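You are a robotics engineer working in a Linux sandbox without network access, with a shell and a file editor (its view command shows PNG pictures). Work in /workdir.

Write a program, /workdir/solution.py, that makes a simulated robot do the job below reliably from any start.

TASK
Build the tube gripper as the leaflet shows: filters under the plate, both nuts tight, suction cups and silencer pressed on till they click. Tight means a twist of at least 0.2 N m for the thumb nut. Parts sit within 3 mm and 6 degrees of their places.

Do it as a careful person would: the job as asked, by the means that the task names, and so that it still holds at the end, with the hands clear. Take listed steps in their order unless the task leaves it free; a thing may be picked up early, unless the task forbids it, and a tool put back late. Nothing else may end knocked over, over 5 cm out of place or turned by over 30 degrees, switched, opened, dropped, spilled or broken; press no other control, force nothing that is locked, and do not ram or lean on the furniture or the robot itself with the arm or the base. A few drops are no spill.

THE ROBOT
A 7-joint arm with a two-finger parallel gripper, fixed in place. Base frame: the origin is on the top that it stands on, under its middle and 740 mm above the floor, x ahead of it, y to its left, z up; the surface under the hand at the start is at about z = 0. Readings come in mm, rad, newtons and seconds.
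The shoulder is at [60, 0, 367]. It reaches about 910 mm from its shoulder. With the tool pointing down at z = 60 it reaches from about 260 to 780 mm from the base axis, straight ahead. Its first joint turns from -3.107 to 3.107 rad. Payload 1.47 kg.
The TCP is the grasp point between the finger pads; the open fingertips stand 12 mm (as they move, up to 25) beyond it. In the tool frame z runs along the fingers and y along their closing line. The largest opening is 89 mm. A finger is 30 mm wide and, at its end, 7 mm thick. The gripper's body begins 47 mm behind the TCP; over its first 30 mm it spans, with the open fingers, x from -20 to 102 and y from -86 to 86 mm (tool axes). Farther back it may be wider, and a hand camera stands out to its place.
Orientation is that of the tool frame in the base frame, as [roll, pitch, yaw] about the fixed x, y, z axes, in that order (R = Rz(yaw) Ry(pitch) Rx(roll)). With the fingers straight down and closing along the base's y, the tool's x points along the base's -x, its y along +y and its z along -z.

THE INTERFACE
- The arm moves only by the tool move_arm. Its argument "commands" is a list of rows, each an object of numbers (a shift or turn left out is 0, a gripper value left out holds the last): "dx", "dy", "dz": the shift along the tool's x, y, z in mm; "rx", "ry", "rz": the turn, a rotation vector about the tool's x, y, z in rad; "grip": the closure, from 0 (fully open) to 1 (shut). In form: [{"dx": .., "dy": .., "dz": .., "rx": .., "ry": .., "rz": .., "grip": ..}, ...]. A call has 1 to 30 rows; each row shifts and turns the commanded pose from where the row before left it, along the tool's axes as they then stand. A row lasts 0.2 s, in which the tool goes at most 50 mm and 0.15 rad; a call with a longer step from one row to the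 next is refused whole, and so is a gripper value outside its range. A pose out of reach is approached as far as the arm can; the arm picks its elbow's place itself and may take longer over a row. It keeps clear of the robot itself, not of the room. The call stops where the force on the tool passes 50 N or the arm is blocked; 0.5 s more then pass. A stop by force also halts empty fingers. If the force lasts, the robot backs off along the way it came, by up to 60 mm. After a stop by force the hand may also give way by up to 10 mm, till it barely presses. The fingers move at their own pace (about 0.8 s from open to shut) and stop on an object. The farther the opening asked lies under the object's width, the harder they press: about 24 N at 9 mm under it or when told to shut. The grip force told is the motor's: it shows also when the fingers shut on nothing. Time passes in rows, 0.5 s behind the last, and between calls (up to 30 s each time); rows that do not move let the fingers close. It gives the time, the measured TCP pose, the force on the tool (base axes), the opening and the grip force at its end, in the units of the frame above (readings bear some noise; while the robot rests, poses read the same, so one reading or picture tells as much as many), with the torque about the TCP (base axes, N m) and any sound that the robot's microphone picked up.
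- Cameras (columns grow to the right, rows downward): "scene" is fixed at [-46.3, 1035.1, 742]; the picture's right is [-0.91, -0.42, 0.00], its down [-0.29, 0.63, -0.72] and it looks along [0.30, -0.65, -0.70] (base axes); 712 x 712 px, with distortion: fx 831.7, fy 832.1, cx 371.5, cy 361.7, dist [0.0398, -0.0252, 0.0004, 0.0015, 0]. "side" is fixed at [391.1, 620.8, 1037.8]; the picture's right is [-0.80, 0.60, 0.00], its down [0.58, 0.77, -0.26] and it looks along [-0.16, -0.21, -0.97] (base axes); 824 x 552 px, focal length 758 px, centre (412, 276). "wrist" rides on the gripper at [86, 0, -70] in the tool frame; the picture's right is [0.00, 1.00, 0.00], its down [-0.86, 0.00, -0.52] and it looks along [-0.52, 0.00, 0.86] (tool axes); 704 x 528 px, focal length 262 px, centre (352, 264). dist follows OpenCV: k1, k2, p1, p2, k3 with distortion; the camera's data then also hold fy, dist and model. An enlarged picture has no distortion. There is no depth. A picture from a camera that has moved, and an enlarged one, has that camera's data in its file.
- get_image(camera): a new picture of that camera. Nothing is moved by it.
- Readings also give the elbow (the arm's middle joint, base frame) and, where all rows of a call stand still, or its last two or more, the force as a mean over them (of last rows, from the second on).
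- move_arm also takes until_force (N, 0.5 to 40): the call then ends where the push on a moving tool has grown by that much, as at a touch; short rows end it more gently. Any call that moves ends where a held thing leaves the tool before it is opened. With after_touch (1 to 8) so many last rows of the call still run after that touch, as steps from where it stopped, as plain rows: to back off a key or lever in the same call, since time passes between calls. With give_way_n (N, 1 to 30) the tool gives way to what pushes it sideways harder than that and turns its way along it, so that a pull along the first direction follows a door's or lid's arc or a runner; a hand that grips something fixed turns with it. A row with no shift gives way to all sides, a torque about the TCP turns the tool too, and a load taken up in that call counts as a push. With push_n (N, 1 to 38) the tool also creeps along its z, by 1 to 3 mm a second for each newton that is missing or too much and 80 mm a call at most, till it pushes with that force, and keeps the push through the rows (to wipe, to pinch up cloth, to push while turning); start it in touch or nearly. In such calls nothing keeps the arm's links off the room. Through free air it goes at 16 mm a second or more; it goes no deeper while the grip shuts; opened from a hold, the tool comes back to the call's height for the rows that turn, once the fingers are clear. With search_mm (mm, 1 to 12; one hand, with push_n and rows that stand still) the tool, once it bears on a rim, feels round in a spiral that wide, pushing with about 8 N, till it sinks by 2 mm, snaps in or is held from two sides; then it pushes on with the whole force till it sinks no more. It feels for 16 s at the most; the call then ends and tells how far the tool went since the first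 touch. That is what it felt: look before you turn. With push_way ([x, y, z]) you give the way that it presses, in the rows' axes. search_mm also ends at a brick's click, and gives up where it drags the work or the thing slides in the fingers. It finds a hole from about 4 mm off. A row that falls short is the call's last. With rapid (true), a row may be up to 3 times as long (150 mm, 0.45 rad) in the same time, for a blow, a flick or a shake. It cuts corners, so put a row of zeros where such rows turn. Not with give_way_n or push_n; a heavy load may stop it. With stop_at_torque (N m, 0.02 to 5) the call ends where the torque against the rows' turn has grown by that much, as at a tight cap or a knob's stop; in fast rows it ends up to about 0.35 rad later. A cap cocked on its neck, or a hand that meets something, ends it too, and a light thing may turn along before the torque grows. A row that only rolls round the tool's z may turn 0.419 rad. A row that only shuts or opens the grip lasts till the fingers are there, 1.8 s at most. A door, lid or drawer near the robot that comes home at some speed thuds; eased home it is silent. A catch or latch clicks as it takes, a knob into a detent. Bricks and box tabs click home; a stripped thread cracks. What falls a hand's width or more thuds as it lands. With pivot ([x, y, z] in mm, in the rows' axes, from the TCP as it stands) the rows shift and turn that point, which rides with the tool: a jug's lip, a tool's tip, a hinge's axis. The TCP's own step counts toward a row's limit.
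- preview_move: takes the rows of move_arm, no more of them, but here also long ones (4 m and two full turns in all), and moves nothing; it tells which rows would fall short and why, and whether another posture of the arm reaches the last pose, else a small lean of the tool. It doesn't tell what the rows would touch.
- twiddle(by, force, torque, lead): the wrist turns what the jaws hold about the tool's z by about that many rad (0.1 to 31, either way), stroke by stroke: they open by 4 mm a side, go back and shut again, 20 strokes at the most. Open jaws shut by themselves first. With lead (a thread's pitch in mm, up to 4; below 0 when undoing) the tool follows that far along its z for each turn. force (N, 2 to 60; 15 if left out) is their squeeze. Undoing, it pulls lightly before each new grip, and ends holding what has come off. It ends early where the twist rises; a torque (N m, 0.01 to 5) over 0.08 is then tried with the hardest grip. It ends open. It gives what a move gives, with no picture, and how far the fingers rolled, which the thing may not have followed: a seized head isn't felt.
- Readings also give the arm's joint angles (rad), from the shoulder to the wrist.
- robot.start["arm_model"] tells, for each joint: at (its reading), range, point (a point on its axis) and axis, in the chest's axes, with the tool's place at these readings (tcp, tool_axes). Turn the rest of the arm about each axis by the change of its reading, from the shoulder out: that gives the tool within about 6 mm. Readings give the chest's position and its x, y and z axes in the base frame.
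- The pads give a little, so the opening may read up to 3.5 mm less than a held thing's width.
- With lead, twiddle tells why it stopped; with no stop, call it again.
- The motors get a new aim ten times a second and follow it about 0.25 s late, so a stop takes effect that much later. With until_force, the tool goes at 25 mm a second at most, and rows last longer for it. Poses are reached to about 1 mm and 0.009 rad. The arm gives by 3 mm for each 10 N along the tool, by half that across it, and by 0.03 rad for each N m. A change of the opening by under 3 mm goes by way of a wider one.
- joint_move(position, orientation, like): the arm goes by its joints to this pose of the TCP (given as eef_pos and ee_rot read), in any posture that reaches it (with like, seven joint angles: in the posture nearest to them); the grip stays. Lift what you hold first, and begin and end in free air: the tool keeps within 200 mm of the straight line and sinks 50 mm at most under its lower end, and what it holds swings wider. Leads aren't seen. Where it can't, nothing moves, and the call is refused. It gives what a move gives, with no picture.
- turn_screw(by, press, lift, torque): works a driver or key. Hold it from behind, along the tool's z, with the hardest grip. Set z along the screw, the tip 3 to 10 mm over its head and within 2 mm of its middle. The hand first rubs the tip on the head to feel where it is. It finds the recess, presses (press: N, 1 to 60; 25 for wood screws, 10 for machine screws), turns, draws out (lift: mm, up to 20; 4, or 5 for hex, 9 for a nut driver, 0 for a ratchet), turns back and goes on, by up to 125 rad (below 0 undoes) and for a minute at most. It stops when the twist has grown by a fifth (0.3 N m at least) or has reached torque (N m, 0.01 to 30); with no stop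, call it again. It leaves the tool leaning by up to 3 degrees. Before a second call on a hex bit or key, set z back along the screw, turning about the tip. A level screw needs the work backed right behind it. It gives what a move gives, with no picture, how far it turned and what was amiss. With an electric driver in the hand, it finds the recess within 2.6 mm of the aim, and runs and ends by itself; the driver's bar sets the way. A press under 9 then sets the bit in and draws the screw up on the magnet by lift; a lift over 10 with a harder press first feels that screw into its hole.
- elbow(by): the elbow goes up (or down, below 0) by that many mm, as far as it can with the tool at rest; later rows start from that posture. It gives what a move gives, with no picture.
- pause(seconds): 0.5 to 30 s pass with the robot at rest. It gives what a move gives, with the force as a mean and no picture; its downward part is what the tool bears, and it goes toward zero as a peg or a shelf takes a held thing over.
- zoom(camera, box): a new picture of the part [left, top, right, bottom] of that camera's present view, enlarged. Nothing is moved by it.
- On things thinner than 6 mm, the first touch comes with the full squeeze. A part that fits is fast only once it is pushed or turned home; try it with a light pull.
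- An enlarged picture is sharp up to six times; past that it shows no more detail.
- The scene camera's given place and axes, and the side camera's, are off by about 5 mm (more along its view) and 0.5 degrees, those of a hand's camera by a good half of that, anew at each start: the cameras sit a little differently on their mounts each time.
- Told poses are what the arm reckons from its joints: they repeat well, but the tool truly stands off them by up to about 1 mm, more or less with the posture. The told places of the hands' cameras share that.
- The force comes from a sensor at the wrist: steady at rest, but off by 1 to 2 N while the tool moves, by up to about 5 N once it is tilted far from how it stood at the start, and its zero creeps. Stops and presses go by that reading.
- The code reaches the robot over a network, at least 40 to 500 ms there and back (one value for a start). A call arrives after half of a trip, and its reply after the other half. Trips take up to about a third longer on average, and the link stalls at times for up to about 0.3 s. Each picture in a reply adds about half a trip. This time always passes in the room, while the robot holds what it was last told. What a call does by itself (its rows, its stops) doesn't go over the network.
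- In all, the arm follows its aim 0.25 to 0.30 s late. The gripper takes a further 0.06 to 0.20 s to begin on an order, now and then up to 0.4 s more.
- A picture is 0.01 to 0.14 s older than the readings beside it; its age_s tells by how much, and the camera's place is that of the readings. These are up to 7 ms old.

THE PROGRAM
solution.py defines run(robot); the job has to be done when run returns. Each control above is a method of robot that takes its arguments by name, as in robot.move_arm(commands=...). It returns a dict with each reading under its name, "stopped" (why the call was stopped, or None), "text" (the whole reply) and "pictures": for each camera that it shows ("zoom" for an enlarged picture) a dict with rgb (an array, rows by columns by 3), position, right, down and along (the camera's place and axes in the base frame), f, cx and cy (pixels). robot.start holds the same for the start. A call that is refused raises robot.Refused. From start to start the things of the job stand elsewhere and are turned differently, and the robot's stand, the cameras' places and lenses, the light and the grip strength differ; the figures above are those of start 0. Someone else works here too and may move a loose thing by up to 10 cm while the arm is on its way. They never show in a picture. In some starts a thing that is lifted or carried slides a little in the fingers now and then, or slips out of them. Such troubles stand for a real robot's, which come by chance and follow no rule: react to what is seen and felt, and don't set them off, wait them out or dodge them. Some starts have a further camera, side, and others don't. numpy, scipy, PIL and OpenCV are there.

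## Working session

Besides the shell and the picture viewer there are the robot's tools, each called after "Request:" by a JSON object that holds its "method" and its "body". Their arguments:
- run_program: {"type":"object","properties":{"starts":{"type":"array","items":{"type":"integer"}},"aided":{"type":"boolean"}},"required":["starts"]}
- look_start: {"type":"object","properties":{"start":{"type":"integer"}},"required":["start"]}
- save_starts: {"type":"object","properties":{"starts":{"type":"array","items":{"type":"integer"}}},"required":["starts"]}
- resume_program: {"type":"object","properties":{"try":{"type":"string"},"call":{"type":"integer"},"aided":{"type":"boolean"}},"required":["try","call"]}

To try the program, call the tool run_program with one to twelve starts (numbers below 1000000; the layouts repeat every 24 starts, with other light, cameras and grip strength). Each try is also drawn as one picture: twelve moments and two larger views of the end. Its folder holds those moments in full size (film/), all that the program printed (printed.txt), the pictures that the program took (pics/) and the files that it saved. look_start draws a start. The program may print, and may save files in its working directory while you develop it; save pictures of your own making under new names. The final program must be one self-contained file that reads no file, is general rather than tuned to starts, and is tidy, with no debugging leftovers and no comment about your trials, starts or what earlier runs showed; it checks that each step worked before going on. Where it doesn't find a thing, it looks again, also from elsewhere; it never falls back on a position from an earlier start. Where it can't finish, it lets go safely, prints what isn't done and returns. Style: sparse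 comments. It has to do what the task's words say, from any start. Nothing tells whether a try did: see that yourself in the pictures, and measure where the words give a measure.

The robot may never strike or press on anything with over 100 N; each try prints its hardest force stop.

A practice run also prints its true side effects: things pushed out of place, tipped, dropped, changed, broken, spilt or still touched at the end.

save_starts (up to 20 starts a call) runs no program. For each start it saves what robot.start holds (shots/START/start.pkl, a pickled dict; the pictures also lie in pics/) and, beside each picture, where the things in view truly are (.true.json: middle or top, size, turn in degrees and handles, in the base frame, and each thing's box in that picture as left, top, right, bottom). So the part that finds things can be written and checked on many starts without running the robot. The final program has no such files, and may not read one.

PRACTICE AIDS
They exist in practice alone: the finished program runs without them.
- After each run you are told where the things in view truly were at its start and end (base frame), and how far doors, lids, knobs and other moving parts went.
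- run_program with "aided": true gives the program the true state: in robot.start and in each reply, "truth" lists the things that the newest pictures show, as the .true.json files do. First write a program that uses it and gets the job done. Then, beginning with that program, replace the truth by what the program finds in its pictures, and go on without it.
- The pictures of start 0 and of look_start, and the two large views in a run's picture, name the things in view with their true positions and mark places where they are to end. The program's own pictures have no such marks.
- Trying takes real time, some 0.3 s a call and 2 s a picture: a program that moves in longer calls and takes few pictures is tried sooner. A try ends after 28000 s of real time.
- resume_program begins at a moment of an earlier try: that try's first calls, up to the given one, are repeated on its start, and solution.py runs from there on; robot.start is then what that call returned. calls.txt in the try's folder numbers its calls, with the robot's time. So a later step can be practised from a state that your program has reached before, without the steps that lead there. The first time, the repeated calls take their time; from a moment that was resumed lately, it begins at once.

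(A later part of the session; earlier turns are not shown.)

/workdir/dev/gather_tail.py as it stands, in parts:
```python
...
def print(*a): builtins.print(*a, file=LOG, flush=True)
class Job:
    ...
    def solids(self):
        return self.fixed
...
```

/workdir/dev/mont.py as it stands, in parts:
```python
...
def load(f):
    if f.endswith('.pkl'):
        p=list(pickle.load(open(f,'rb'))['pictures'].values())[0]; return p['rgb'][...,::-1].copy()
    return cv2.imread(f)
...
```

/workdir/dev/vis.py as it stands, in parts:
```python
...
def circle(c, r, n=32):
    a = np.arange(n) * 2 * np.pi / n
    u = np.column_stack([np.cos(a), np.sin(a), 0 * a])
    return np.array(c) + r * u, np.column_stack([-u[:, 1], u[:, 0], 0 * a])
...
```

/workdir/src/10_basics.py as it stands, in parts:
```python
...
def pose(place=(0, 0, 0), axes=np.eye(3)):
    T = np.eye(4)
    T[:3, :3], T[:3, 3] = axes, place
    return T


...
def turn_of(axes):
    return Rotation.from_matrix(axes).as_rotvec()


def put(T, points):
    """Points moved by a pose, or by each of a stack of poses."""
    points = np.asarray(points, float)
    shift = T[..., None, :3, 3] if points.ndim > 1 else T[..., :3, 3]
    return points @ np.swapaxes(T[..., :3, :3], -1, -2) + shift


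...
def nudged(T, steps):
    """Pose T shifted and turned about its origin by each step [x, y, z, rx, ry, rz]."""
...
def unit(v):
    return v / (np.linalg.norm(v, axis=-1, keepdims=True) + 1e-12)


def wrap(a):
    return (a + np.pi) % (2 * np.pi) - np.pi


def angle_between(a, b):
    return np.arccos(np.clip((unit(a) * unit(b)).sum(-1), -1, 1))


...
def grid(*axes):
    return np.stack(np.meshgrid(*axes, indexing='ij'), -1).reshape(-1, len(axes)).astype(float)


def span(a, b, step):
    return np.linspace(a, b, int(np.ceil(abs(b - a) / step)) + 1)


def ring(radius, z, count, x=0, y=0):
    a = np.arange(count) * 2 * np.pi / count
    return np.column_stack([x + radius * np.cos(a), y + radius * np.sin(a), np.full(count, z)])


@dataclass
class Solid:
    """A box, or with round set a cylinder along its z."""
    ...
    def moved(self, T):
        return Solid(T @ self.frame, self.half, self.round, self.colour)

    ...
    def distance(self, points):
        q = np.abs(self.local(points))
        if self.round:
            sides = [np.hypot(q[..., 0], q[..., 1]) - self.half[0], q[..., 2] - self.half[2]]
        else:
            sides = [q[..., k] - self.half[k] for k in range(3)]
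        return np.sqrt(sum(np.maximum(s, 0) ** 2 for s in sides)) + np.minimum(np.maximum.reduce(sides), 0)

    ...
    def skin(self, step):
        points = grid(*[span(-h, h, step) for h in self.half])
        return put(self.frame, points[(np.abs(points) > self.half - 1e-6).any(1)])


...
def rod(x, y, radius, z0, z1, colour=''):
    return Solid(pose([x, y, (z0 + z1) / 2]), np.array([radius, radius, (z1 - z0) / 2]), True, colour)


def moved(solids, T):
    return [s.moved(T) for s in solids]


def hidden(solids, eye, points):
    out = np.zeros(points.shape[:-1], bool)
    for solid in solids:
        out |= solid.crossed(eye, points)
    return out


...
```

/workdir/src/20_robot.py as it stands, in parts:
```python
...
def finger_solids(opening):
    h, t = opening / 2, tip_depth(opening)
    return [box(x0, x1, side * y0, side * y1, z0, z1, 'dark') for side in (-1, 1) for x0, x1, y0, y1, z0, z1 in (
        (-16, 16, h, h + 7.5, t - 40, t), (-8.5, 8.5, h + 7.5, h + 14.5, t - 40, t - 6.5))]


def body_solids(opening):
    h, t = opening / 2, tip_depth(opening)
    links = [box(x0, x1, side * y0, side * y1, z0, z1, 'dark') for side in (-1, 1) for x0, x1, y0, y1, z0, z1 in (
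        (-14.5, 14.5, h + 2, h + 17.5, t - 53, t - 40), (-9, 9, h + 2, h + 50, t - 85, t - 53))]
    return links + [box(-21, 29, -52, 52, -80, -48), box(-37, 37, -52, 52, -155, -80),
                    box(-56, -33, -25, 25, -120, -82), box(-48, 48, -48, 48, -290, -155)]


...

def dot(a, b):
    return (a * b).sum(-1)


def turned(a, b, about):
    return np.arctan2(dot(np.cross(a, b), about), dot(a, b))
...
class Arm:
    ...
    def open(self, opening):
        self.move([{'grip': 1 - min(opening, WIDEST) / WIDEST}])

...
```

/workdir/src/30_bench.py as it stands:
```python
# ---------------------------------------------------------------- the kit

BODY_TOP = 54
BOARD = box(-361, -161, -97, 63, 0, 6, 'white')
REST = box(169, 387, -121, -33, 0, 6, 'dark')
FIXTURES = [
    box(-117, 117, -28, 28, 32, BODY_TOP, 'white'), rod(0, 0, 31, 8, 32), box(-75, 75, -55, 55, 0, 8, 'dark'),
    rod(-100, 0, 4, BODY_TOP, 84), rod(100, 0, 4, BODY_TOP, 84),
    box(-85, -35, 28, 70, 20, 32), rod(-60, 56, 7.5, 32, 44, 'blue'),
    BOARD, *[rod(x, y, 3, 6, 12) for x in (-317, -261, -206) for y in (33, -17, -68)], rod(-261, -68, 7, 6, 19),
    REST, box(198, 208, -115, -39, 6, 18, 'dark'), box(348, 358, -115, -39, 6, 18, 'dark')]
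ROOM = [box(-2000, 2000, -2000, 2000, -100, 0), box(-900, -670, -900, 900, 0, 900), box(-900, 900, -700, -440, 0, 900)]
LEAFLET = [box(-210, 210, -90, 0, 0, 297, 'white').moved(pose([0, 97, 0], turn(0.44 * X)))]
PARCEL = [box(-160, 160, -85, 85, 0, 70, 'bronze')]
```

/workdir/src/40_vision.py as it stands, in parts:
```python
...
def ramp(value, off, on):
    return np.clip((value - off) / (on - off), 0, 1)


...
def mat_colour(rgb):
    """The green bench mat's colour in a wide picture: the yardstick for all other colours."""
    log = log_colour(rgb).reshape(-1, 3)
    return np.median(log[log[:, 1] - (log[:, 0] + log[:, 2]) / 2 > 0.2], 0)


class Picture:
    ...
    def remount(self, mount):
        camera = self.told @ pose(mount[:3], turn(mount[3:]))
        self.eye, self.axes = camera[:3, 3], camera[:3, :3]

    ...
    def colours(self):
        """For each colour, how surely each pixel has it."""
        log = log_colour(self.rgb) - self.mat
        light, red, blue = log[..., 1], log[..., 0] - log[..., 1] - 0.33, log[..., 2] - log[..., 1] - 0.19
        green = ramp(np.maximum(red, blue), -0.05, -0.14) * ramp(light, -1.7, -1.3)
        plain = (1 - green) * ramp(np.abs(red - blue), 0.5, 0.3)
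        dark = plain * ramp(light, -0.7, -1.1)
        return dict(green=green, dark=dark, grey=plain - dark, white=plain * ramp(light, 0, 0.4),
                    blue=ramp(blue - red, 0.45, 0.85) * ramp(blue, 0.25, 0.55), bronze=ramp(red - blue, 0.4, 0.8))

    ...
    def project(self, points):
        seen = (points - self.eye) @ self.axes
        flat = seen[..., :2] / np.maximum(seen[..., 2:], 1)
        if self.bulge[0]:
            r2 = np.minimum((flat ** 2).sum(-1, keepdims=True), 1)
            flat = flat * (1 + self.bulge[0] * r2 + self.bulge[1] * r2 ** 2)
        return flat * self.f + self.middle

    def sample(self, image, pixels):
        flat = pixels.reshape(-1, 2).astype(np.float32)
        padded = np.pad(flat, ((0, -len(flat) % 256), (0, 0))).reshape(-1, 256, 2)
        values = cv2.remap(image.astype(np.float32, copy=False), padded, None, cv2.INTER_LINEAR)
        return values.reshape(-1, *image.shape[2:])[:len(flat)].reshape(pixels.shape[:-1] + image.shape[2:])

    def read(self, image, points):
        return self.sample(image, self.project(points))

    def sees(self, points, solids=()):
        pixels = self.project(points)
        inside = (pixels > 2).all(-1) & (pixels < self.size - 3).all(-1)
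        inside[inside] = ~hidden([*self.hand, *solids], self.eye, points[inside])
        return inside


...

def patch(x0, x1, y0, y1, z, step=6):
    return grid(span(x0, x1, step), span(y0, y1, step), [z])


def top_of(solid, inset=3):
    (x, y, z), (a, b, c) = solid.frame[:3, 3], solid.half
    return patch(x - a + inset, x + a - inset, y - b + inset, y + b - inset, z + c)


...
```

Request:
{"method": "run_program", "body": {"starts": [24], "aided": true}}

```text
start 24: the program ran to its end; ended at 37 s after 12 calls; force stops 0; side effects: none; picture: runs/017_start24/film.png
truly, at the start (base frame, mm): bronze filter middle [434.0, 477.0, 11.0], turned 5.0 degrees; bronze filter middle [191.0, 399.0, 11.0], turned 109.0 degrees; bronze filter middle [312.0, 585.0, 11.0], turned 30.0 degrees; cup plate middle [185.0, 590.0, 14.0], turned -67.0 degrees; thumb nut middle [473.0, 164.0, 8.0], turned -17.0 degrees; thumb nut middle [450.0, 98.0, 8.0], turned 109.0 degrees; suction cup middle [406.0, 333.0, 13.0], turned -175.0 degrees; suction cup middle [352.0, 387.0, 21.0], turned -61.0 degrees; suction cup middle [443.0, 251.0, 13.0], turned -7.0 degrees; suction cup middle [342.0, 186.0, 19.0], turned 83.0 degrees; suction cup middle [375.0, 503.0, 13.0], turned 122.0 degrees; suction cup middle [205.0, 245.0, 13.0], turned -19.0 degrees; silencer middle [371.0, 286.0, 21.0], turned 35.0 degrees; leaflet middle [615.0, 374.0, 133.0], turned -87.0 degrees
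truly, at the end (base frame, mm): bronze filter middle [434.0, 477.0, 11.0], turned 5.0 degrees; bronze filter middle [191.0, 399.0, 11.0], turned 109.0 degrees; bronze filter middle [312.0, 585.0, 11.0], turned 30.0 degrees; cup plate middle [185.0, 590.0, 14.0], turned -67.0 degrees; thumb nut middle [473.0, 164.0, 8.0], turned -17.0 degrees; thumb nut middle [450.0, 98.0, 8.0], turned 109.0 degrees; suction cup middle [406.0, 333.0, 13.0], turned -175.0 degrees; suction cup middle [352.0, 387.0, 21.0], turned -61.0 degrees; suction cup middle [443.0, 251.0, 13.0], turned -7.0 degrees; suction cup middle [342.0, 186.0, 19.0], turned 83.0 degrees; suction cup middle [375.0, 503.0, 13.0], turned 122.0 degrees; suction cup middle [205.0, 245.0, 13.0], turned -19.0 degrees; silencer middle [371.0, 286.0, 21.0], turned 35.0 degrees; taped parcel middle [625.0, -30.0, 28.0], turned -88.0 degrees; leaflet middle [615.0, 374.0, 133.0], turned -87.0 degrees
fk [ 0.    0.    0.    0.75  0.   -0.    0.   -0.58 -0.    0.   -0.    0.06]
(400, 0, 300) 2.0 0 t 2.0 dj 0.89 j-like [ 0.02 -0.   -0.02  0.   -0.01 -0.    0.01] off [-0.4 -0.4  0.1] [-0. -2.  2.] fk 0.03
(400, 0, 300) -2.6 0 t 5.9 dj 4.59 j-like [-0.03 -0.    0.03  0.    0.01 -0.   -0.01] off [ 0.1 -0.2 -0.3] [ 1. -2.  3.] fk 0.03
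(400, 0, 300) 2.7 0 t 6.7 dj 5.29 j-like [ 0.04  0.   -0.04  0.   -0.01 -0.    0.01] off [ 0.4  0.1 -0.1] [-4.  2. -4.] fk 0.03
(400, 20, 300) 2.6 0 t 1.0 dj 0.09 j-like [-0. -0.  0.  0.  0. -0. -0.] off [ 0.  -0.5 -0.2] [-2. -0.  1.] fk 0.03
(300, 400, 200) 0 0 t 3.7 dj 2.6 j-like [-0.07  0.    0.07 -0.   -0.02  0.    0.01] off [-0.3  0.2 -0.1] [ 0. -2. -3.] fk 0.03
(300, 400, 150) 0.3 0 t 1.1 dj 0.31 j-like [-0.04 -0.    0.04  0.   -0.02 -0.01  0.02] off [-0.1 -0.4  0.2] [-2.  2. -2.] fk 0.03
(250, 100, 250) 0 0 t 2.2 dj 1.2 j-like [-0.01 -0.    0.    0.    0.01 -0.   -0.01] off [-0.3 -0.7 -0.9] [4. 0. 2.] fk 0.01
(280, 700, 200) -2.6 0.55 t 3.7 dj 2.6 j-like [ 0.02  0.   -0.02 -0.    0.05 -0.   -0.04] off [-0.4  0.4 -0.5] [-1. -2. -2.] fk 0.05
(280, 66, 300) -1.7 0 t 2.7 dj 1.63 j-like [-0.02 -0.    0.02  0.    0.02 -0.   -0.01] off [ 0.   0.  -0.3] [ 2. -2.  3.] fk 0.02
(400, 100, 200) 0 -0.9 t 2.8 dj 1.69 j-like [-0.01  0.    0.01 -0.   -0.    0.    0.  ] off [0.6 0.1 0.3] [1. 1. 2.] fk 0.05
(400, 100, 200) 0.5 0.6 t 3.1 dj 2.01 j-like [ 0.03  0.   -0.02  0.    0.02 -0.   -0.02] off [-0.2  0.  -0.4] [1. 2. 0.] fk 0.01
(400, 100, 200) 0.5 0 t 1.9 dj 0.97 j-like [-0.02 -0.    0.02  0.    0.01 -0.   -0.01] off [-0.2  0.1  0. ] [-1.  2. -3.] fk 0.03
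time_s: 36.8
eef_pos: [399.8, 100.1, 200.0]
ee_rot: [3.141, -0.002, 0.789]
force: [0.3, -0.4, -0.1]
ft_torque: [0.04, 0.05, 0.0]
gripper_width: 88.8
grasp_force: 0.0
joint angles: [0.264, -0.169, 0.023, 2.632, 0.007, 0.677, -0.508]
elbow: [62.0, 2.0, 665.1]
chest position: [-0.0, -0.0, 366.9]
chest axes: [[1.0, 0.0, 0.0], [0.0, 1.0, 0.0], [0.0, 0.0, 1.0]]
```

```bash
cd /workdir && python3 - <<'E'
import pickle,glob,cv2,numpy as np
ims=[]
for f in sorted(glob.glob('runs/016*/log.pkl')):
    d=pickle.load(open(f,'rb'))
    for l in d['log']:
        if l['name'] in('thumb nut','silencer'):
            im=l['pic']['rgb'][64:464,152:552,::-1]; im=(255*(im/255.)**.7).astype(np.uint8)
            im=cv2.resize(im,(220,220),interpolation=cv2.INTER_AREA); cv2.putText(im,f[14:16],(3,14),0,.5,(0,255,255)); ims.append(im)
while len(ims)%9: ims.append(ims[0]*0)
cv2.imwrite('tmp/m.png',np.vstack([np.hstack(ims[i:i+9]) for i in range(0,len(ims),9)]))
E
```

```text
(no output)
```

View /workdir/tmp/m.png

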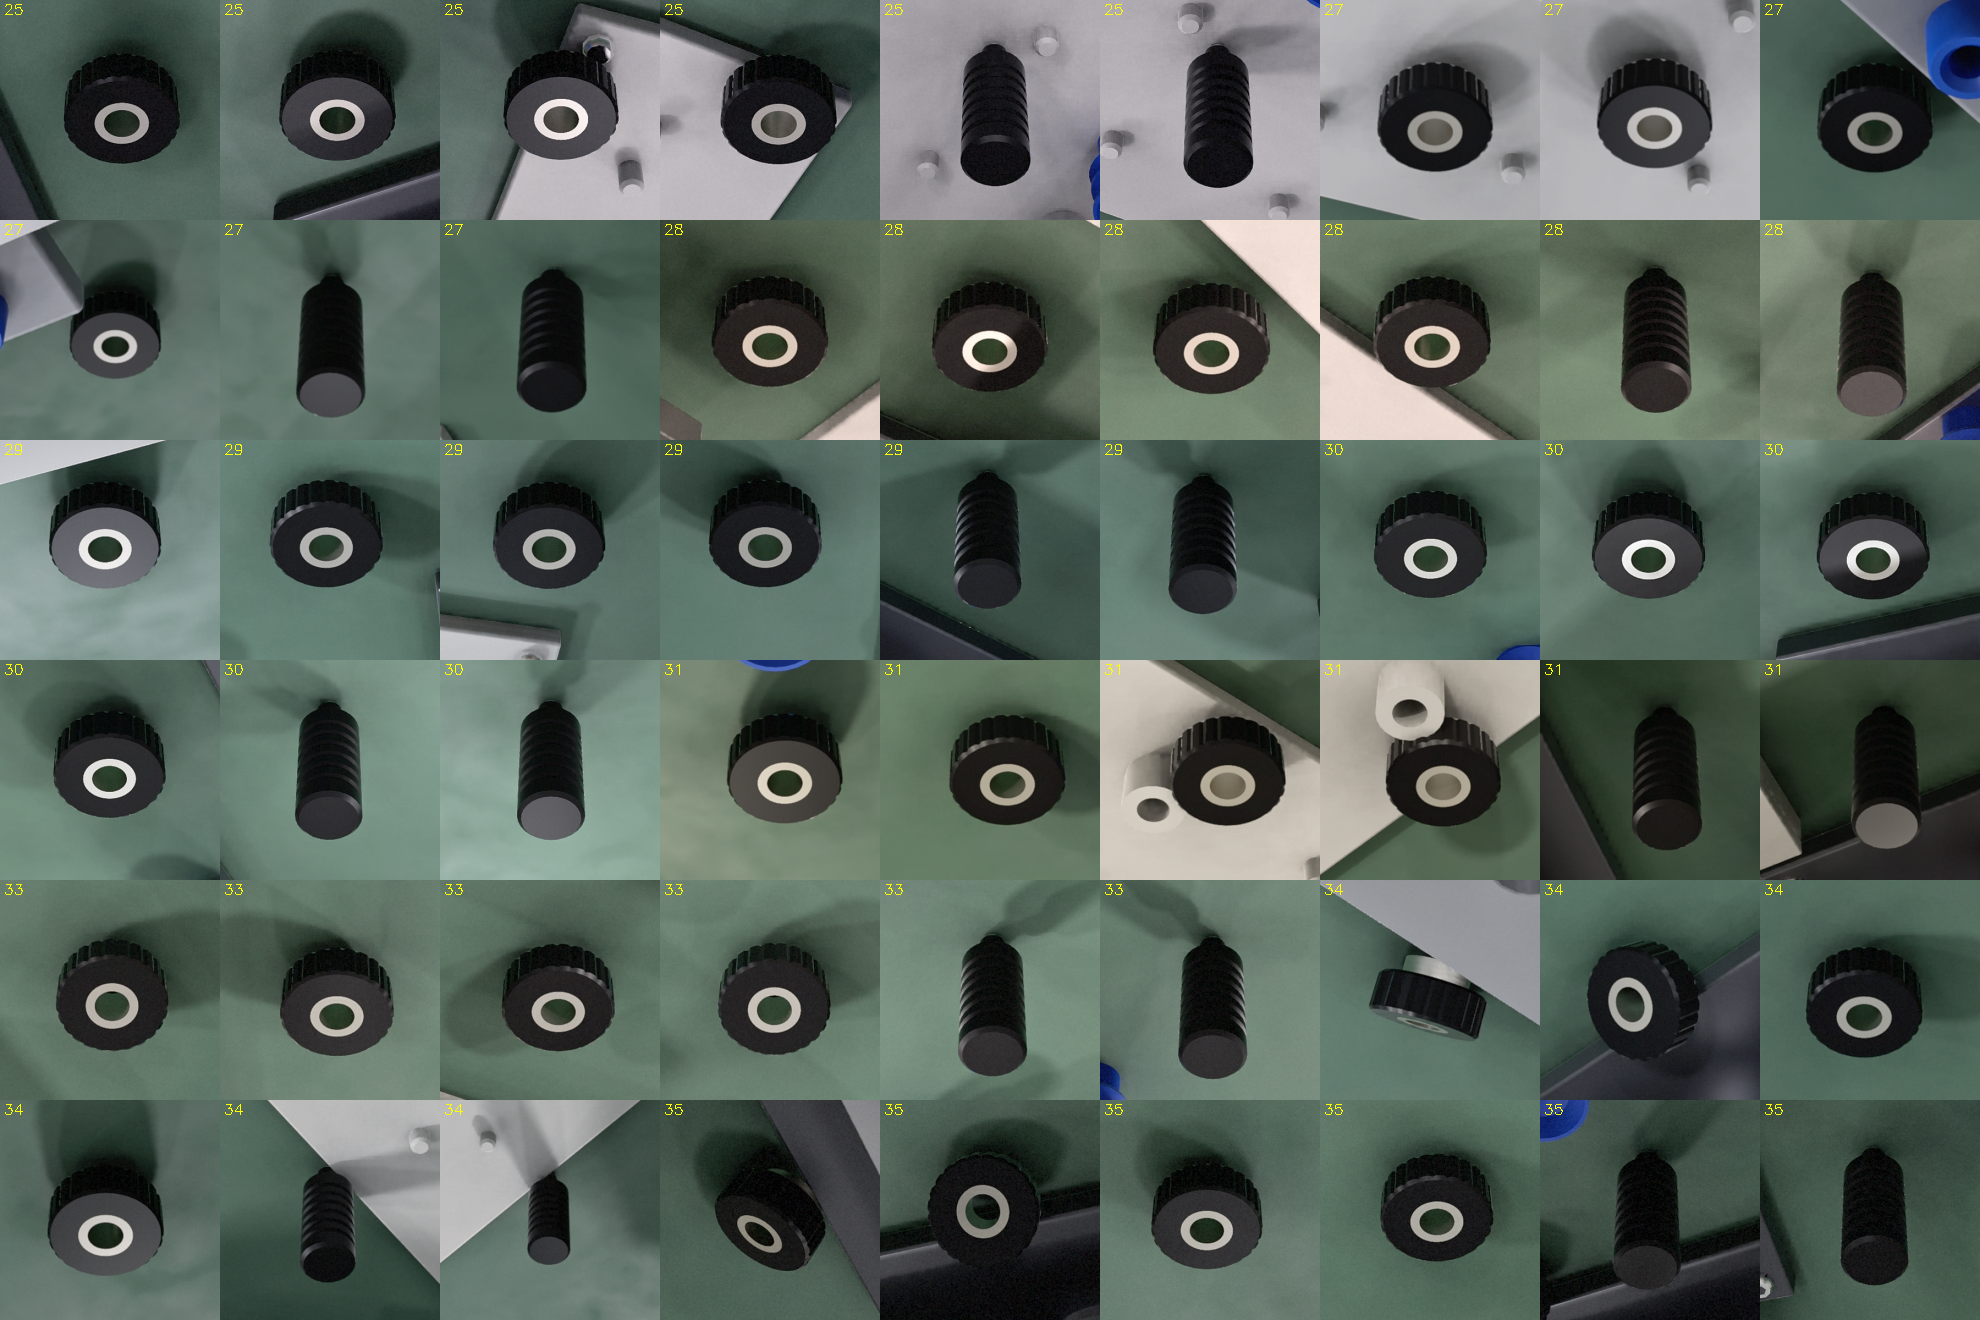

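```bash
cd /workdir && cat >> src/30_bench.py <<'E'
class Round:
    """A part that is round about its z, with its middle at the origin."""

    def __init__(self, name, colour, circles, stack, hold, spots=(), faces=()):
        self.name, self.colour, self.hold = name, colour, hold
        self.circles = np.array(circles, float)
        self.solids = [rod(0, 0, r, z0, z1, colour) for r, z0, z1 in stack]
        self.height, self.radius = 2 * stack[-1][2], max(r for r, _, _ in stack)
        self.size = np.hypot(self.radius, self.height / 2)
        wide = self.circles[self.circles[:, 1] > self.radius - 0.3, 0]
        self.flanks = wide if len(wide) > 2 else span(wide[0] + 1.5, wide[1] - 1.5, 3.5)
        core = [ring(0.8 * r, z, 6) for z, r in circles]
        self.spots = [(np.vstack(core), np.zeros(3), 1)] + [(ring(r, z, 12), np.sign(z) * Z, sign) for z, r, sign in spots]
        self.lines = [circle(r, z, 24, facing=np.sign(z)) for z, r in faces]
        self.skin = np.vstack([ring(r, z, 12) for r, z0, z1 in stack for z in (z0, z1)])

    def outline(self, T, eye):
        """Points on the outline as the eye sees it, their outward normals, and which of them count."""
        middle, axis = T[:, None, :3, 3], T[:, None, :3, 2]
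        sight = unit(middle - eye)
        across = unit(np.cross(axis, sight))
        plane = ring(1, 0, 36)
        normals = plane[:, :1] * across + plane[:, 1:2] * np.cross(sight, across)
        rise = dot(normals, axis)[..., None]
        furthest = (rise * self.circles[:, 0] + np.sqrt(np.maximum(1 - rise ** 2, 0)) * self.circles[:, 1]).argmax(-1)
        z, r = self.circles[furthest, :1], self.circles[furthest, 1:]
        points = [middle + z * axis + r * unit(normals - rise * axis)]
        points += [middle + self.flanks[:, None] * axis + side * self.radius * across for side in (-1, 1)]
        normals = [normals] + [np.broadcast_to(side * across, points[1].shape) for side in (-1, 1)]
        points = np.concatenate(points, 1)
        return points, np.concatenate(normals, 1), np.ones(points.shape[:2], bool)


class Plate:
    """The cup plate, with the middle of its slab at the origin."""
    name, colour, height, radius, size, hold = 'cup plate', 'white', 14, 28, 120, (2, 4)
    half = np.array([117, 28, 7.0])
    nipples = grid([-50, 0, 50], [-17, 17], [7])

    def __init__(self):
        self.solids = [Solid(pose(), self.half, colour='white')]
        self.solids += [rod(x, y, r, z, z + h) for x, y, z in self.nipples for r, h in ((8, 5), (3.3, 14))]
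        self.spots = [(patch(-110, 110, -22, 22, 7, 15), Z, 1), (np.vstack([ring(2, 7, 4, x) for x in (-100, 100)]), Z, -1)]
        self.lines = [circle(4.6, 7, 20, x) for x in (-100, 100)]
        self.skin = self.solids[0].skin(14)
        self.edges = []
        for k, along in ((0, 1), (1, 0)):
            for side, level in grid([-1, 1], [-1, 1]):
                for step in span(4 - self.half[along], self.half[along] - 4, 6 if k == 0 else 10):
                    out, way = side * np.eye(3)[k], np.eye(3)[along]
                    self.edges.append((out * self.half + level * Z * self.half + step * way, out, level * Z, way))
        self.edges = np.moveaxis(np.array(self.edges), 1, 0)

    def outline(self, T, eye):
        points = put(T, self.edges[0])
        wall, lid, way = (v @ np.swapaxes(T[:, :3, :3], 1, 2) for v in self.edges[1:])
        normals = unit(np.cross(way, points - eye))
        normals *= np.sign(dot(normals, wall + lid))[..., None]
        return points, normals, (dot(wall, eye - points) > 0) != (dot(lid, eye - points) > 0)


FILTER = Round('filter', 'bronze', [(-11, 6.8), (-9.8, 8), (9.8, 8), (11, 6.8)], [(8, -11, 11)], hold=(11, 13))
NUT = Round('thumb nut', 'dark', [(-2.5, 13.9), (7, 13.9), (7.5, 13.3)], [(8.6, -7.5, -2.5), (14, -2.5, 7.5)], hold=(3, 5, 7),
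            spots=[(7.5, 5.4, -1), (7.5, 8, 1), (-7.5, 7.5, -1)], faces=[(7.5, 6.5), (7.5, 4.3)])
CUP = Round('suction cup', 'blue', [(-12.5, 7.5), (-1, 10.9), (4.5, 10.9), (11.5, 11), (12.5, 11)],
            [(7.5, -12.5, -3), (11, -3, 12.5)], hold=(9, 6, 13))
SILENCER = Round('silencer', 'dark', [(-21, 2.5), (-11, 7), (-10, 8), (20, 8), (21, 7)], [(3.5, -21, -11), (8, -11, 21)], hold=(22, 28))
PLATE = Plate()
BODY_LINES = [
    *[line([-112, y, BODY_TOP], [112, y, BODY_TOP], 36) for y in (-28, 28)],
    *[line([x, -24, BODY_TOP], [x, 24, BODY_TOP], 12) for x in (-117, 117)],
    *[circle(8.7, BODY_TOP, 32, x) for x in (-50, 0, 50)], circle(7.5, 44, 16, -60, 56), circle(5.7, 44, 16, -60, 56)]


E
python3 - <<'E'
s=open('/workdir/src/40_vision.py').read()
a=s.index("def patch("); b=s.index("def top_of")
patch=s[a:b]; s=s[:a]+s[b:]
s=s.replace('''        green = ramp(np.maximum(red, blue), -0.05, -0.14) * ramp(light, -1.7, -1.3)
        plain = (1 - green) * ramp(np.abs(red - blue), 0.5, 0.3)
        dark = plain * ramp(light, -0.7, -1.1)
        return dict(green=green, dark=dark, grey=plain - dark, white=plain * ramp(light, 0, 0.4),
''','''        green = ramp(red + blue, -0.16, -0.32) * ramp(np.maximum(red, blue), 0.1, 0) * ramp(light, -2.1, -1.7)
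        plain = (1 - green) * np.maximum(ramp(np.abs(red - blue), 0.5, 0.3), ramp(log.max(-1), -1.2, -1.6))
        return dict(green=green, dark=plain * ramp(light, 0.2, -0.6), grey=plain * ramp(light, -1.1, -0.7),
                    white=plain * ramp(light, -0.3, 0.3),
''')
open('/workdir/src/40_vision.py','w').write(s)
s=open('/workdir/src/10_basics.py').read()
s=s.replace("@dataclass\nclass Solid",patch+'''def circle(radius, z, count, x=0, y=0, facing=1):
    """An edge on a level face, as its points, their normals within the face, and the way the face looks."""
    return ring(radius, z, count, x, y), ring(1, 0, count), facing * Z


def line(a, b, count):
    return np.linspace(a, b, count), np.tile(unit(np.cross(Z, np.subtract(b, a))), (count, 1)), Z


@dataclass
class Solid''')
s=s.replace("def wrap(a):\n    return (a + np.pi) % (2 * np.pi) - np.pi\n","def dot(a, b):\n    return (a * b).sum(-1)\n").replace("(unit(a) * unit(b)).sum(-1)","dot(unit(a), unit(b))")
open('/workdir/src/10_basics.py','w').write(s)
s=open('/workdir/src/20_robot.py').read()
s=s.replace("def dot(a, b):\n    return (a * b).sum(-1)\n\n\n","")
open('/workdir/src/20_robot.py','w').write(s)
E
cat > src/50_fit.py <<'E'
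# ---------------------------------------------------------------- fitting shapes to pictures

def search(score, start, spread, count=500, rounds=6):
    """The best-scoring pose about start, by ever narrower clouds of guesses."""
    rng, best = np.random.default_rng(0), np.zeros((1, 6))
    for k in range(rounds):
        width = 0.55 ** k
        steps = best[rng.integers(len(best), size=count)] + rng.normal(size=(count, 6)) * spread * width
        steps[:len(best)] = best
        scores = score(nudged(start, steps), width)
        best = steps[np.argsort(-scores)[:count // 40]]
    return nudged(start, best[0]), scores.max()


def evidence(picture, shape, middle, solids):
    """Per pixel 1 for the shape's colour, -1 for another, and 0 where something stands in front."""
    cells = grid(np.arange(2, picture.size[1], 4), np.arange(2, picture.size[0], 4))[:, ::-1]
    rays = unit(np.column_stack([(cells - picture.middle) / picture.f, np.ones(len(cells))])) @ picture.axes.T
    depth = np.linalg.norm(middle - picture.eye) - shape.size
    near = [s for s in [*picture.hand, *solids] if s.distance(np.linspace(picture.eye, middle, 20)).min() < 2 * shape.size]
    covered = hidden(near, picture.eye, picture.eye + depth * rays).reshape(-1, len(range(2, picture.size[0], 4)))
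    free = 1 - cv2.resize(covered.astype(np.float32), tuple(picture.size))
    return (2 * picture.colours[shape.colour] - 1) * free


def agreement(shape, pictures, maps, T, gap):
    """How well each pose explains the pictures, up to 1: the colour within the outline and none just outside."""
    total = 0
    for picture, image in zip(pictures, maps):
        points, normals, counts = shape.outline(T, picture.eye)
        step = picture.read(image, points - gap * normals) - picture.read(image, points + gap * normals)
        score, weight = (step * counts).sum(1) / counts.sum(1), 2.0
        for spots, facing, sign in shape.spots:
            shown = dot(T[:, :3, :3] @ facing, unit(picture.eye - T[:, :3, 3])) > 0.2 if facing.any() else 1
            score = score + 0.6 * shown * sign * picture.read(image, put(T, spots)).mean(1)
            weight = weight + 0.6 * shown
        total = total + score / weight
    return total / len(pictures)


def snap(picture, points, normals, reach, inside=None):
    """The edges in the picture within reach (mm) of model edges: pixels, normals, and which were found."""
    pixels = picture.project(points)
    along = unit(picture.project(points + 0.1 * np.cross(normals, points - picture.eye) / 200) - pixels)
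    across = along[:, ::-1] * [1, -1]
    across *= np.sign(dot(across, picture.project(points + 0.1 * normals) - pixels))[:, None]
    reach = max(reach * picture.f[0] / np.linalg.norm(points - picture.eye, axis=1).mean(), 1.5)
    steps = np.arange(-np.ceil(reach) - 2, np.ceil(reach) + 2.1, 0.5)
    probes = pixels[:, None] + steps[:, None] * across[:, None]
    profile = sum(picture.sample(picture.smooth, probes + k * along[:, None]) for k in (-1.5, 0, 1.5)) / 3
    slope = np.linalg.norm(np.gradient(profile, axis=1), axis=2) * 2
    merit = np.minimum(slope, 12 + 0.2 * slope) * np.exp(-(steps / reach) ** 2)
    if inside is not None:
        drop = picture.sample(inside, probes - 3 * across[:, None]) - picture.sample(inside, probes + 3 * across[:, None])
        merit *= ramp(drop, 0.3, 1.2)
    merit = merit[:, 1:-1] * (slope[:, 1:-1] >= slope[:, 2:]) * (slope[:, 1:-1] > slope[:, :-2])
    rows, peak = np.arange(len(points)), merit.argmax(1) + 1
    before, top, after = (slope[rows, peak + k] for k in (-1, 0, 1))
    offset = steps[peak] + np.clip(0.25 * (before - after) / np.minimum(before - 2 * top + after, -1e-6), -0.5, 0.5)
    return pixels + offset[:, None] * across, across, (merit.max(1) > 0.5) & (top > 2.5)


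def face_lines(lines, T, eye):
    shown = [(put(T, p), n @ T[:3, :3].T) for p, n, facing in lines if dot(T[:3, :3] @ facing, unit(eye - T[:3, 3])) > 0.3]
    if not shown:
        return np.zeros((0, 3)), np.zeros((0, 3))
    points, normals = map(np.vstack, zip(*shown))
    along = np.cross(T[:3, 2], normals)
    seen = unit(np.cross(along, points - eye))
    return points, seen * np.sign(dot(seen, normals))[:, None]


def match_edges(picture, T, points, normals, reach, solids, inside=None):
    """Model points (in the frame T) with the picture's edges that go with them."""
    seen = picture.sees(points + 2 * unit(picture.eye - points), solids)
    if not seen.any():
        return np.zeros((0, 3)), np.zeros((0, 2)), np.zeros((0, 2))
    pixels, across, found = snap(picture, points[seen], normals[seen], reach, inside)
    return put(np.linalg.inv(T), points[seen][found]), pixels[found], across[found]


def misses(picture, T, match):
    """How far, in mm, the model's edges stand from the picture's."""
    points = put(T, match[0])
    return dot(picture.project(points) - match[1], match[2]) * ((points - picture.eye) @ picture.axes[:, 2]) / picture.f[0]


def tamed(errors, scale=0.25):
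    return np.sign(errors) * np.sqrt(np.log1p((errors / scale) ** 2))


def refine(shape, pictures, maps, T, solids, prior, doubt):
    """The pose that lays the shape's edges on the pictures', held to prior by doubt (a covariance)."""
    pull = np.linalg.cholesky(np.linalg.inv(doubt))
    for reach in (1.6, 1.0, 0.7):
        matches = []
        for picture, image in zip(pictures, maps):
            points, normals, counts = (v[0] for v in shape.outline(T[None], picture.eye))
            matches.append((picture, match_edges(picture, T, points[counts], normals[counts], reach, solids, image)))
            matches.append((picture, match_edges(picture, T, *face_lines(shape.lines, T, picture.eye), reach, solids)))

        def errors(step):
            U = nudged(T, step)
            off = np.r_[U[:3, 3] - prior[:3, 3], turn_of(U[:3, :3] @ prior[:3, :3].T)]
            return np.concatenate([tamed(misses(p, U, m), reach / 3) for p, m in matches] + [off @ pull])

        T = nudged(T, least_squares(errors, np.zeros(6), x_scale=[1, 1, 1, 0.02, 0.02, 0.02], max_nfev=15).x)
    return T


def fit(shape, pictures, starts, spread, solids=()):
    """The shape's pose in the pictures, sought about each of the starts, and how well it agrees with them."""
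    maps = [evidence(p, shape, starts[0][:3, 3], solids) for p in pictures]
    found = [search(lambda T, width: agreement(shape, pictures, maps, T, 0.7 + 3 * width), start, spread) for start in starts]
    T = max(found, key=lambda f: f[1])[0]
    T = refine(shape, pictures, maps, T, solids, T, np.diag(np.square([2, 2, 2, 0.08, 0.08, 0.08])))
    return T, agreement(shape, pictures, maps, T[None], 1.0)[0]


def calibrate(pictures, station):
    """The station's pose and the hand camera's place on its mount, from views of the bare body."""
    def contrast(picture, T, gap):
        points, normals = (np.vstack([edge[k] for edge in BODY_LINES]) for k in (0, 1))
        sides = [picture.read(picture.smooth, put(T, points + side * gap * normals)) for side in (-1, 1)]
        return np.minimum(np.linalg.norm(sides[0] - sides[1], axis=-1), 50).mean(1)

    def station_at(x):
        return nudged(station, np.r_[x[6:8], 0, 0, 0, x[8]])

    def errors(x):
        for picture in pictures:
            picture.remount(x[:6])
        return np.concatenate([tamed(misses(p, station_at(x), m)) for p, m in zip(pictures, matches)] + [x[:3] / 2, x[3:6] / 0.004])

    poses = [search(lambda T, width: contrast(p, T, 0.6 + 4 * width), station, [7, 7, 3, 0, 0, 0.025], 900)[0] for p in pictures]
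    x = np.zeros(9)
    for reach in (1.5, 1.5, 1.0, 0.7):
        matches = [match_edges(p, T, *face_lines(BODY_LINES, T, p.eye), reach, ()) for p, T in zip(pictures, poses)]
        x = least_squares(errors, x, x_scale=[1, 1, 1, 0.004, 0.004, 0.004, 1, 1, 0.01]).x
        poses = [station_at(x)] * len(pictures)
    errors(x)
    close = [(np.abs(misses(p, poses[0], m)) < 0.4).sum() for p, m in zip(pictures, matches)]
    return poses[0], x[:6], min(close) / sum(len(edge[0]) for edge in BODY_LINES)


E
cat > dev/lib.py <<'E'
import pickle,sys,time,json,glob
for f in sorted(glob.glob('/workdir/src/[1-5]*.py')): exec(compile(open(f).read(),f,'exec'))
np.set_printoptions(precision=2,suppress=True,linewidth=200)
def draw(p,pts,col=(0,0,255),im=None,gamma=.75):
    im=(255*(p.rgb[...,::-1]/255.)**gamma).astype(np.uint8).copy() if im is None else im
    for u in p.project(pts): cv2.circle(im,tuple(np.round(np.clip(u,-2000,2000)*16).astype(int)),24,col,-1,cv2.LINE_AA,4)
    return im
def mont(ims,cols,sc=1,name='tmp/m.png'):
    ims=[cv2.resize(i,None,fx=sc,fy=sc,interpolation=cv2.INTER_AREA) for i in ims]
    while len(ims)%cols: ims.append(ims[0]*0)
    cv2.imwrite(name,np.vstack([np.hstack(ims[i:i+cols]) for i in range(0,len(ims),cols)]))
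def hand_at(l): return moved(finger_solids(l['opening'])+body_solids(l['opening']),l['tool'])
E
cat > dev/t_cal.py <<'E'
exec(open('dev/lib.py').read())
ims=[];out={}
for f in sorted(glob.glob('runs/016*/log.pkl')):
    d=pickle.load(open(f,'rb')); t=time.time()
    mats=np.array([mat_colour(l['pic']['rgb']) for l in d['log'] if l['name'].startswith('wide')]); mat=np.median(mats,0)
    pics=[Picture(l['pic'],mat,hand_at(l)) for l in d['log'] if l['name'].startswith('body')]
    S,m,q=calibrate(pics,d['station']); out[f]=(S,m,mat)
    r=[misses(p,S,match_edges(p,S,*face_lines(BODY_LINES,S,p.eye),.7,())) for p in pics]
    print(f[9:16],S[:2,3],np.degrees(turn_of(S[:3,:3])[2]).round(2),m*[1,1,1,1e3,1e3,1e3],round(q,2),np.array([np.median(abs(e)) for e in r]),round(time.time()-t,1),np.exp(mats[:,1]).round())
    ims.append(draw(pics[1],face_lines(BODY_LINES,S,pics[1].eye)[0]))
mont(ims[:6],3,.9); pickle.dump(out,open('tmp/cal.pkl','wb'))
E
python3 dev/t_cal.py
```

```text
start24 [304.46 400.02] 89.95 [ 0.01  1.55 -3.53 -0.8   3.11 -0.61] 0.83 [0.08 0.08 0.1  0.13] 1.0 [ 94.  74.  91. 101.  95.  95.]
start25 [304.42 348.87] 89.65 [-0.12  1.2   3.99 -4.38 -8.21  6.73] 0.75 [0.13 0.1  0.11 0.2 ] 0.8 [74. 61. 65. 83. 69. 79. 54. 57. 59.]
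start26 [305.69 400.28] 89.81 [ 0.26 -1.48  0.8  -0.66 -4.1  15.31] 0.74 [0.15 0.21 0.24 0.2 ] 0.8 [ 91.  64.  83. 100.  86.  84.]
start27 [428.02  -3.25] 44.75 [-0.02  0.17  2.98  2.19 -6.12 -0.38] 0.73 [0.14 0.13 0.18 0.21] 0.8 [61. 89. 67. 95. 92. 76. 60. 62. 74.]
start28 [399.9  253.93] -179.9 [-1.05  0.36  5.02 -1.09  1.11 -5.08] 0.65 [0.18 0.15 0.23 0.16] 0.8 [104. 115. 116. 102. 113.  94. 113. 111. 120.]
start29 [ 299.83 -305.6 ] 0.14 [-0.12  4.33 -2.39 -2.04  4.73  1.32] 0.81 [0.11 0.16 0.14 0.09] 0.8 [80. 97. 74. 96. 96. 78. 60. 70. 77.]
start30 [450.54 305.02] 179.55 [ 0.37  0.78 -2.61 -4.45 -4.    4.44] 0.88 [0.15 0.13 0.13 0.15] 0.8 [ 99. 106. 114. 102.  92. 105. 106. 105. 103.]
start31 [ 400.29 -256.2 ] 0.02 [-3.51  0.97  3.95 -0.64 -0.41  2.79] 0.69 [0.2  0.18 0.15 0.22] 1.0 [71. 84. 80. 85. 79. 85. 58. 75. 55.]
start32 [462.22 172.74] 44.77 [ 1.03 -1.21  4.75 -0.55 -5.22  2.55] 0.79 [0.13 0.16 0.22 0.15] 0.8 [82. 80. 82. 85. 88. 86.]
start33 [ 531.95 -102.34] 135.25 [-1.46 -0.12 -0.88  6.09  0.6  -5.16] 0.75 [0.13 0.11 0.12 0.13] 0.9 [ 93.  87.  93.  88.  84. 106.  85.  83.  98.]
start34 [ 138.42 -427.98] -45.06 [ 0.95 -0.55  3.18  3.92 -0.99  1.95] 0.81 [0.2  0.17 0.18 0.18] 0.9 [76. 74. 75. 79. 85. 87. 61. 46. 60.]
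start35 [321.68 109.69] 135.14 [-0.19  1.23 -4.11  8.94 -1.95  7.72] 0.81 [0.13 0.13 0.11 0.12] 0.8 [64. 70. 68. 74. 88. 77. 76. 70. 71.]
```

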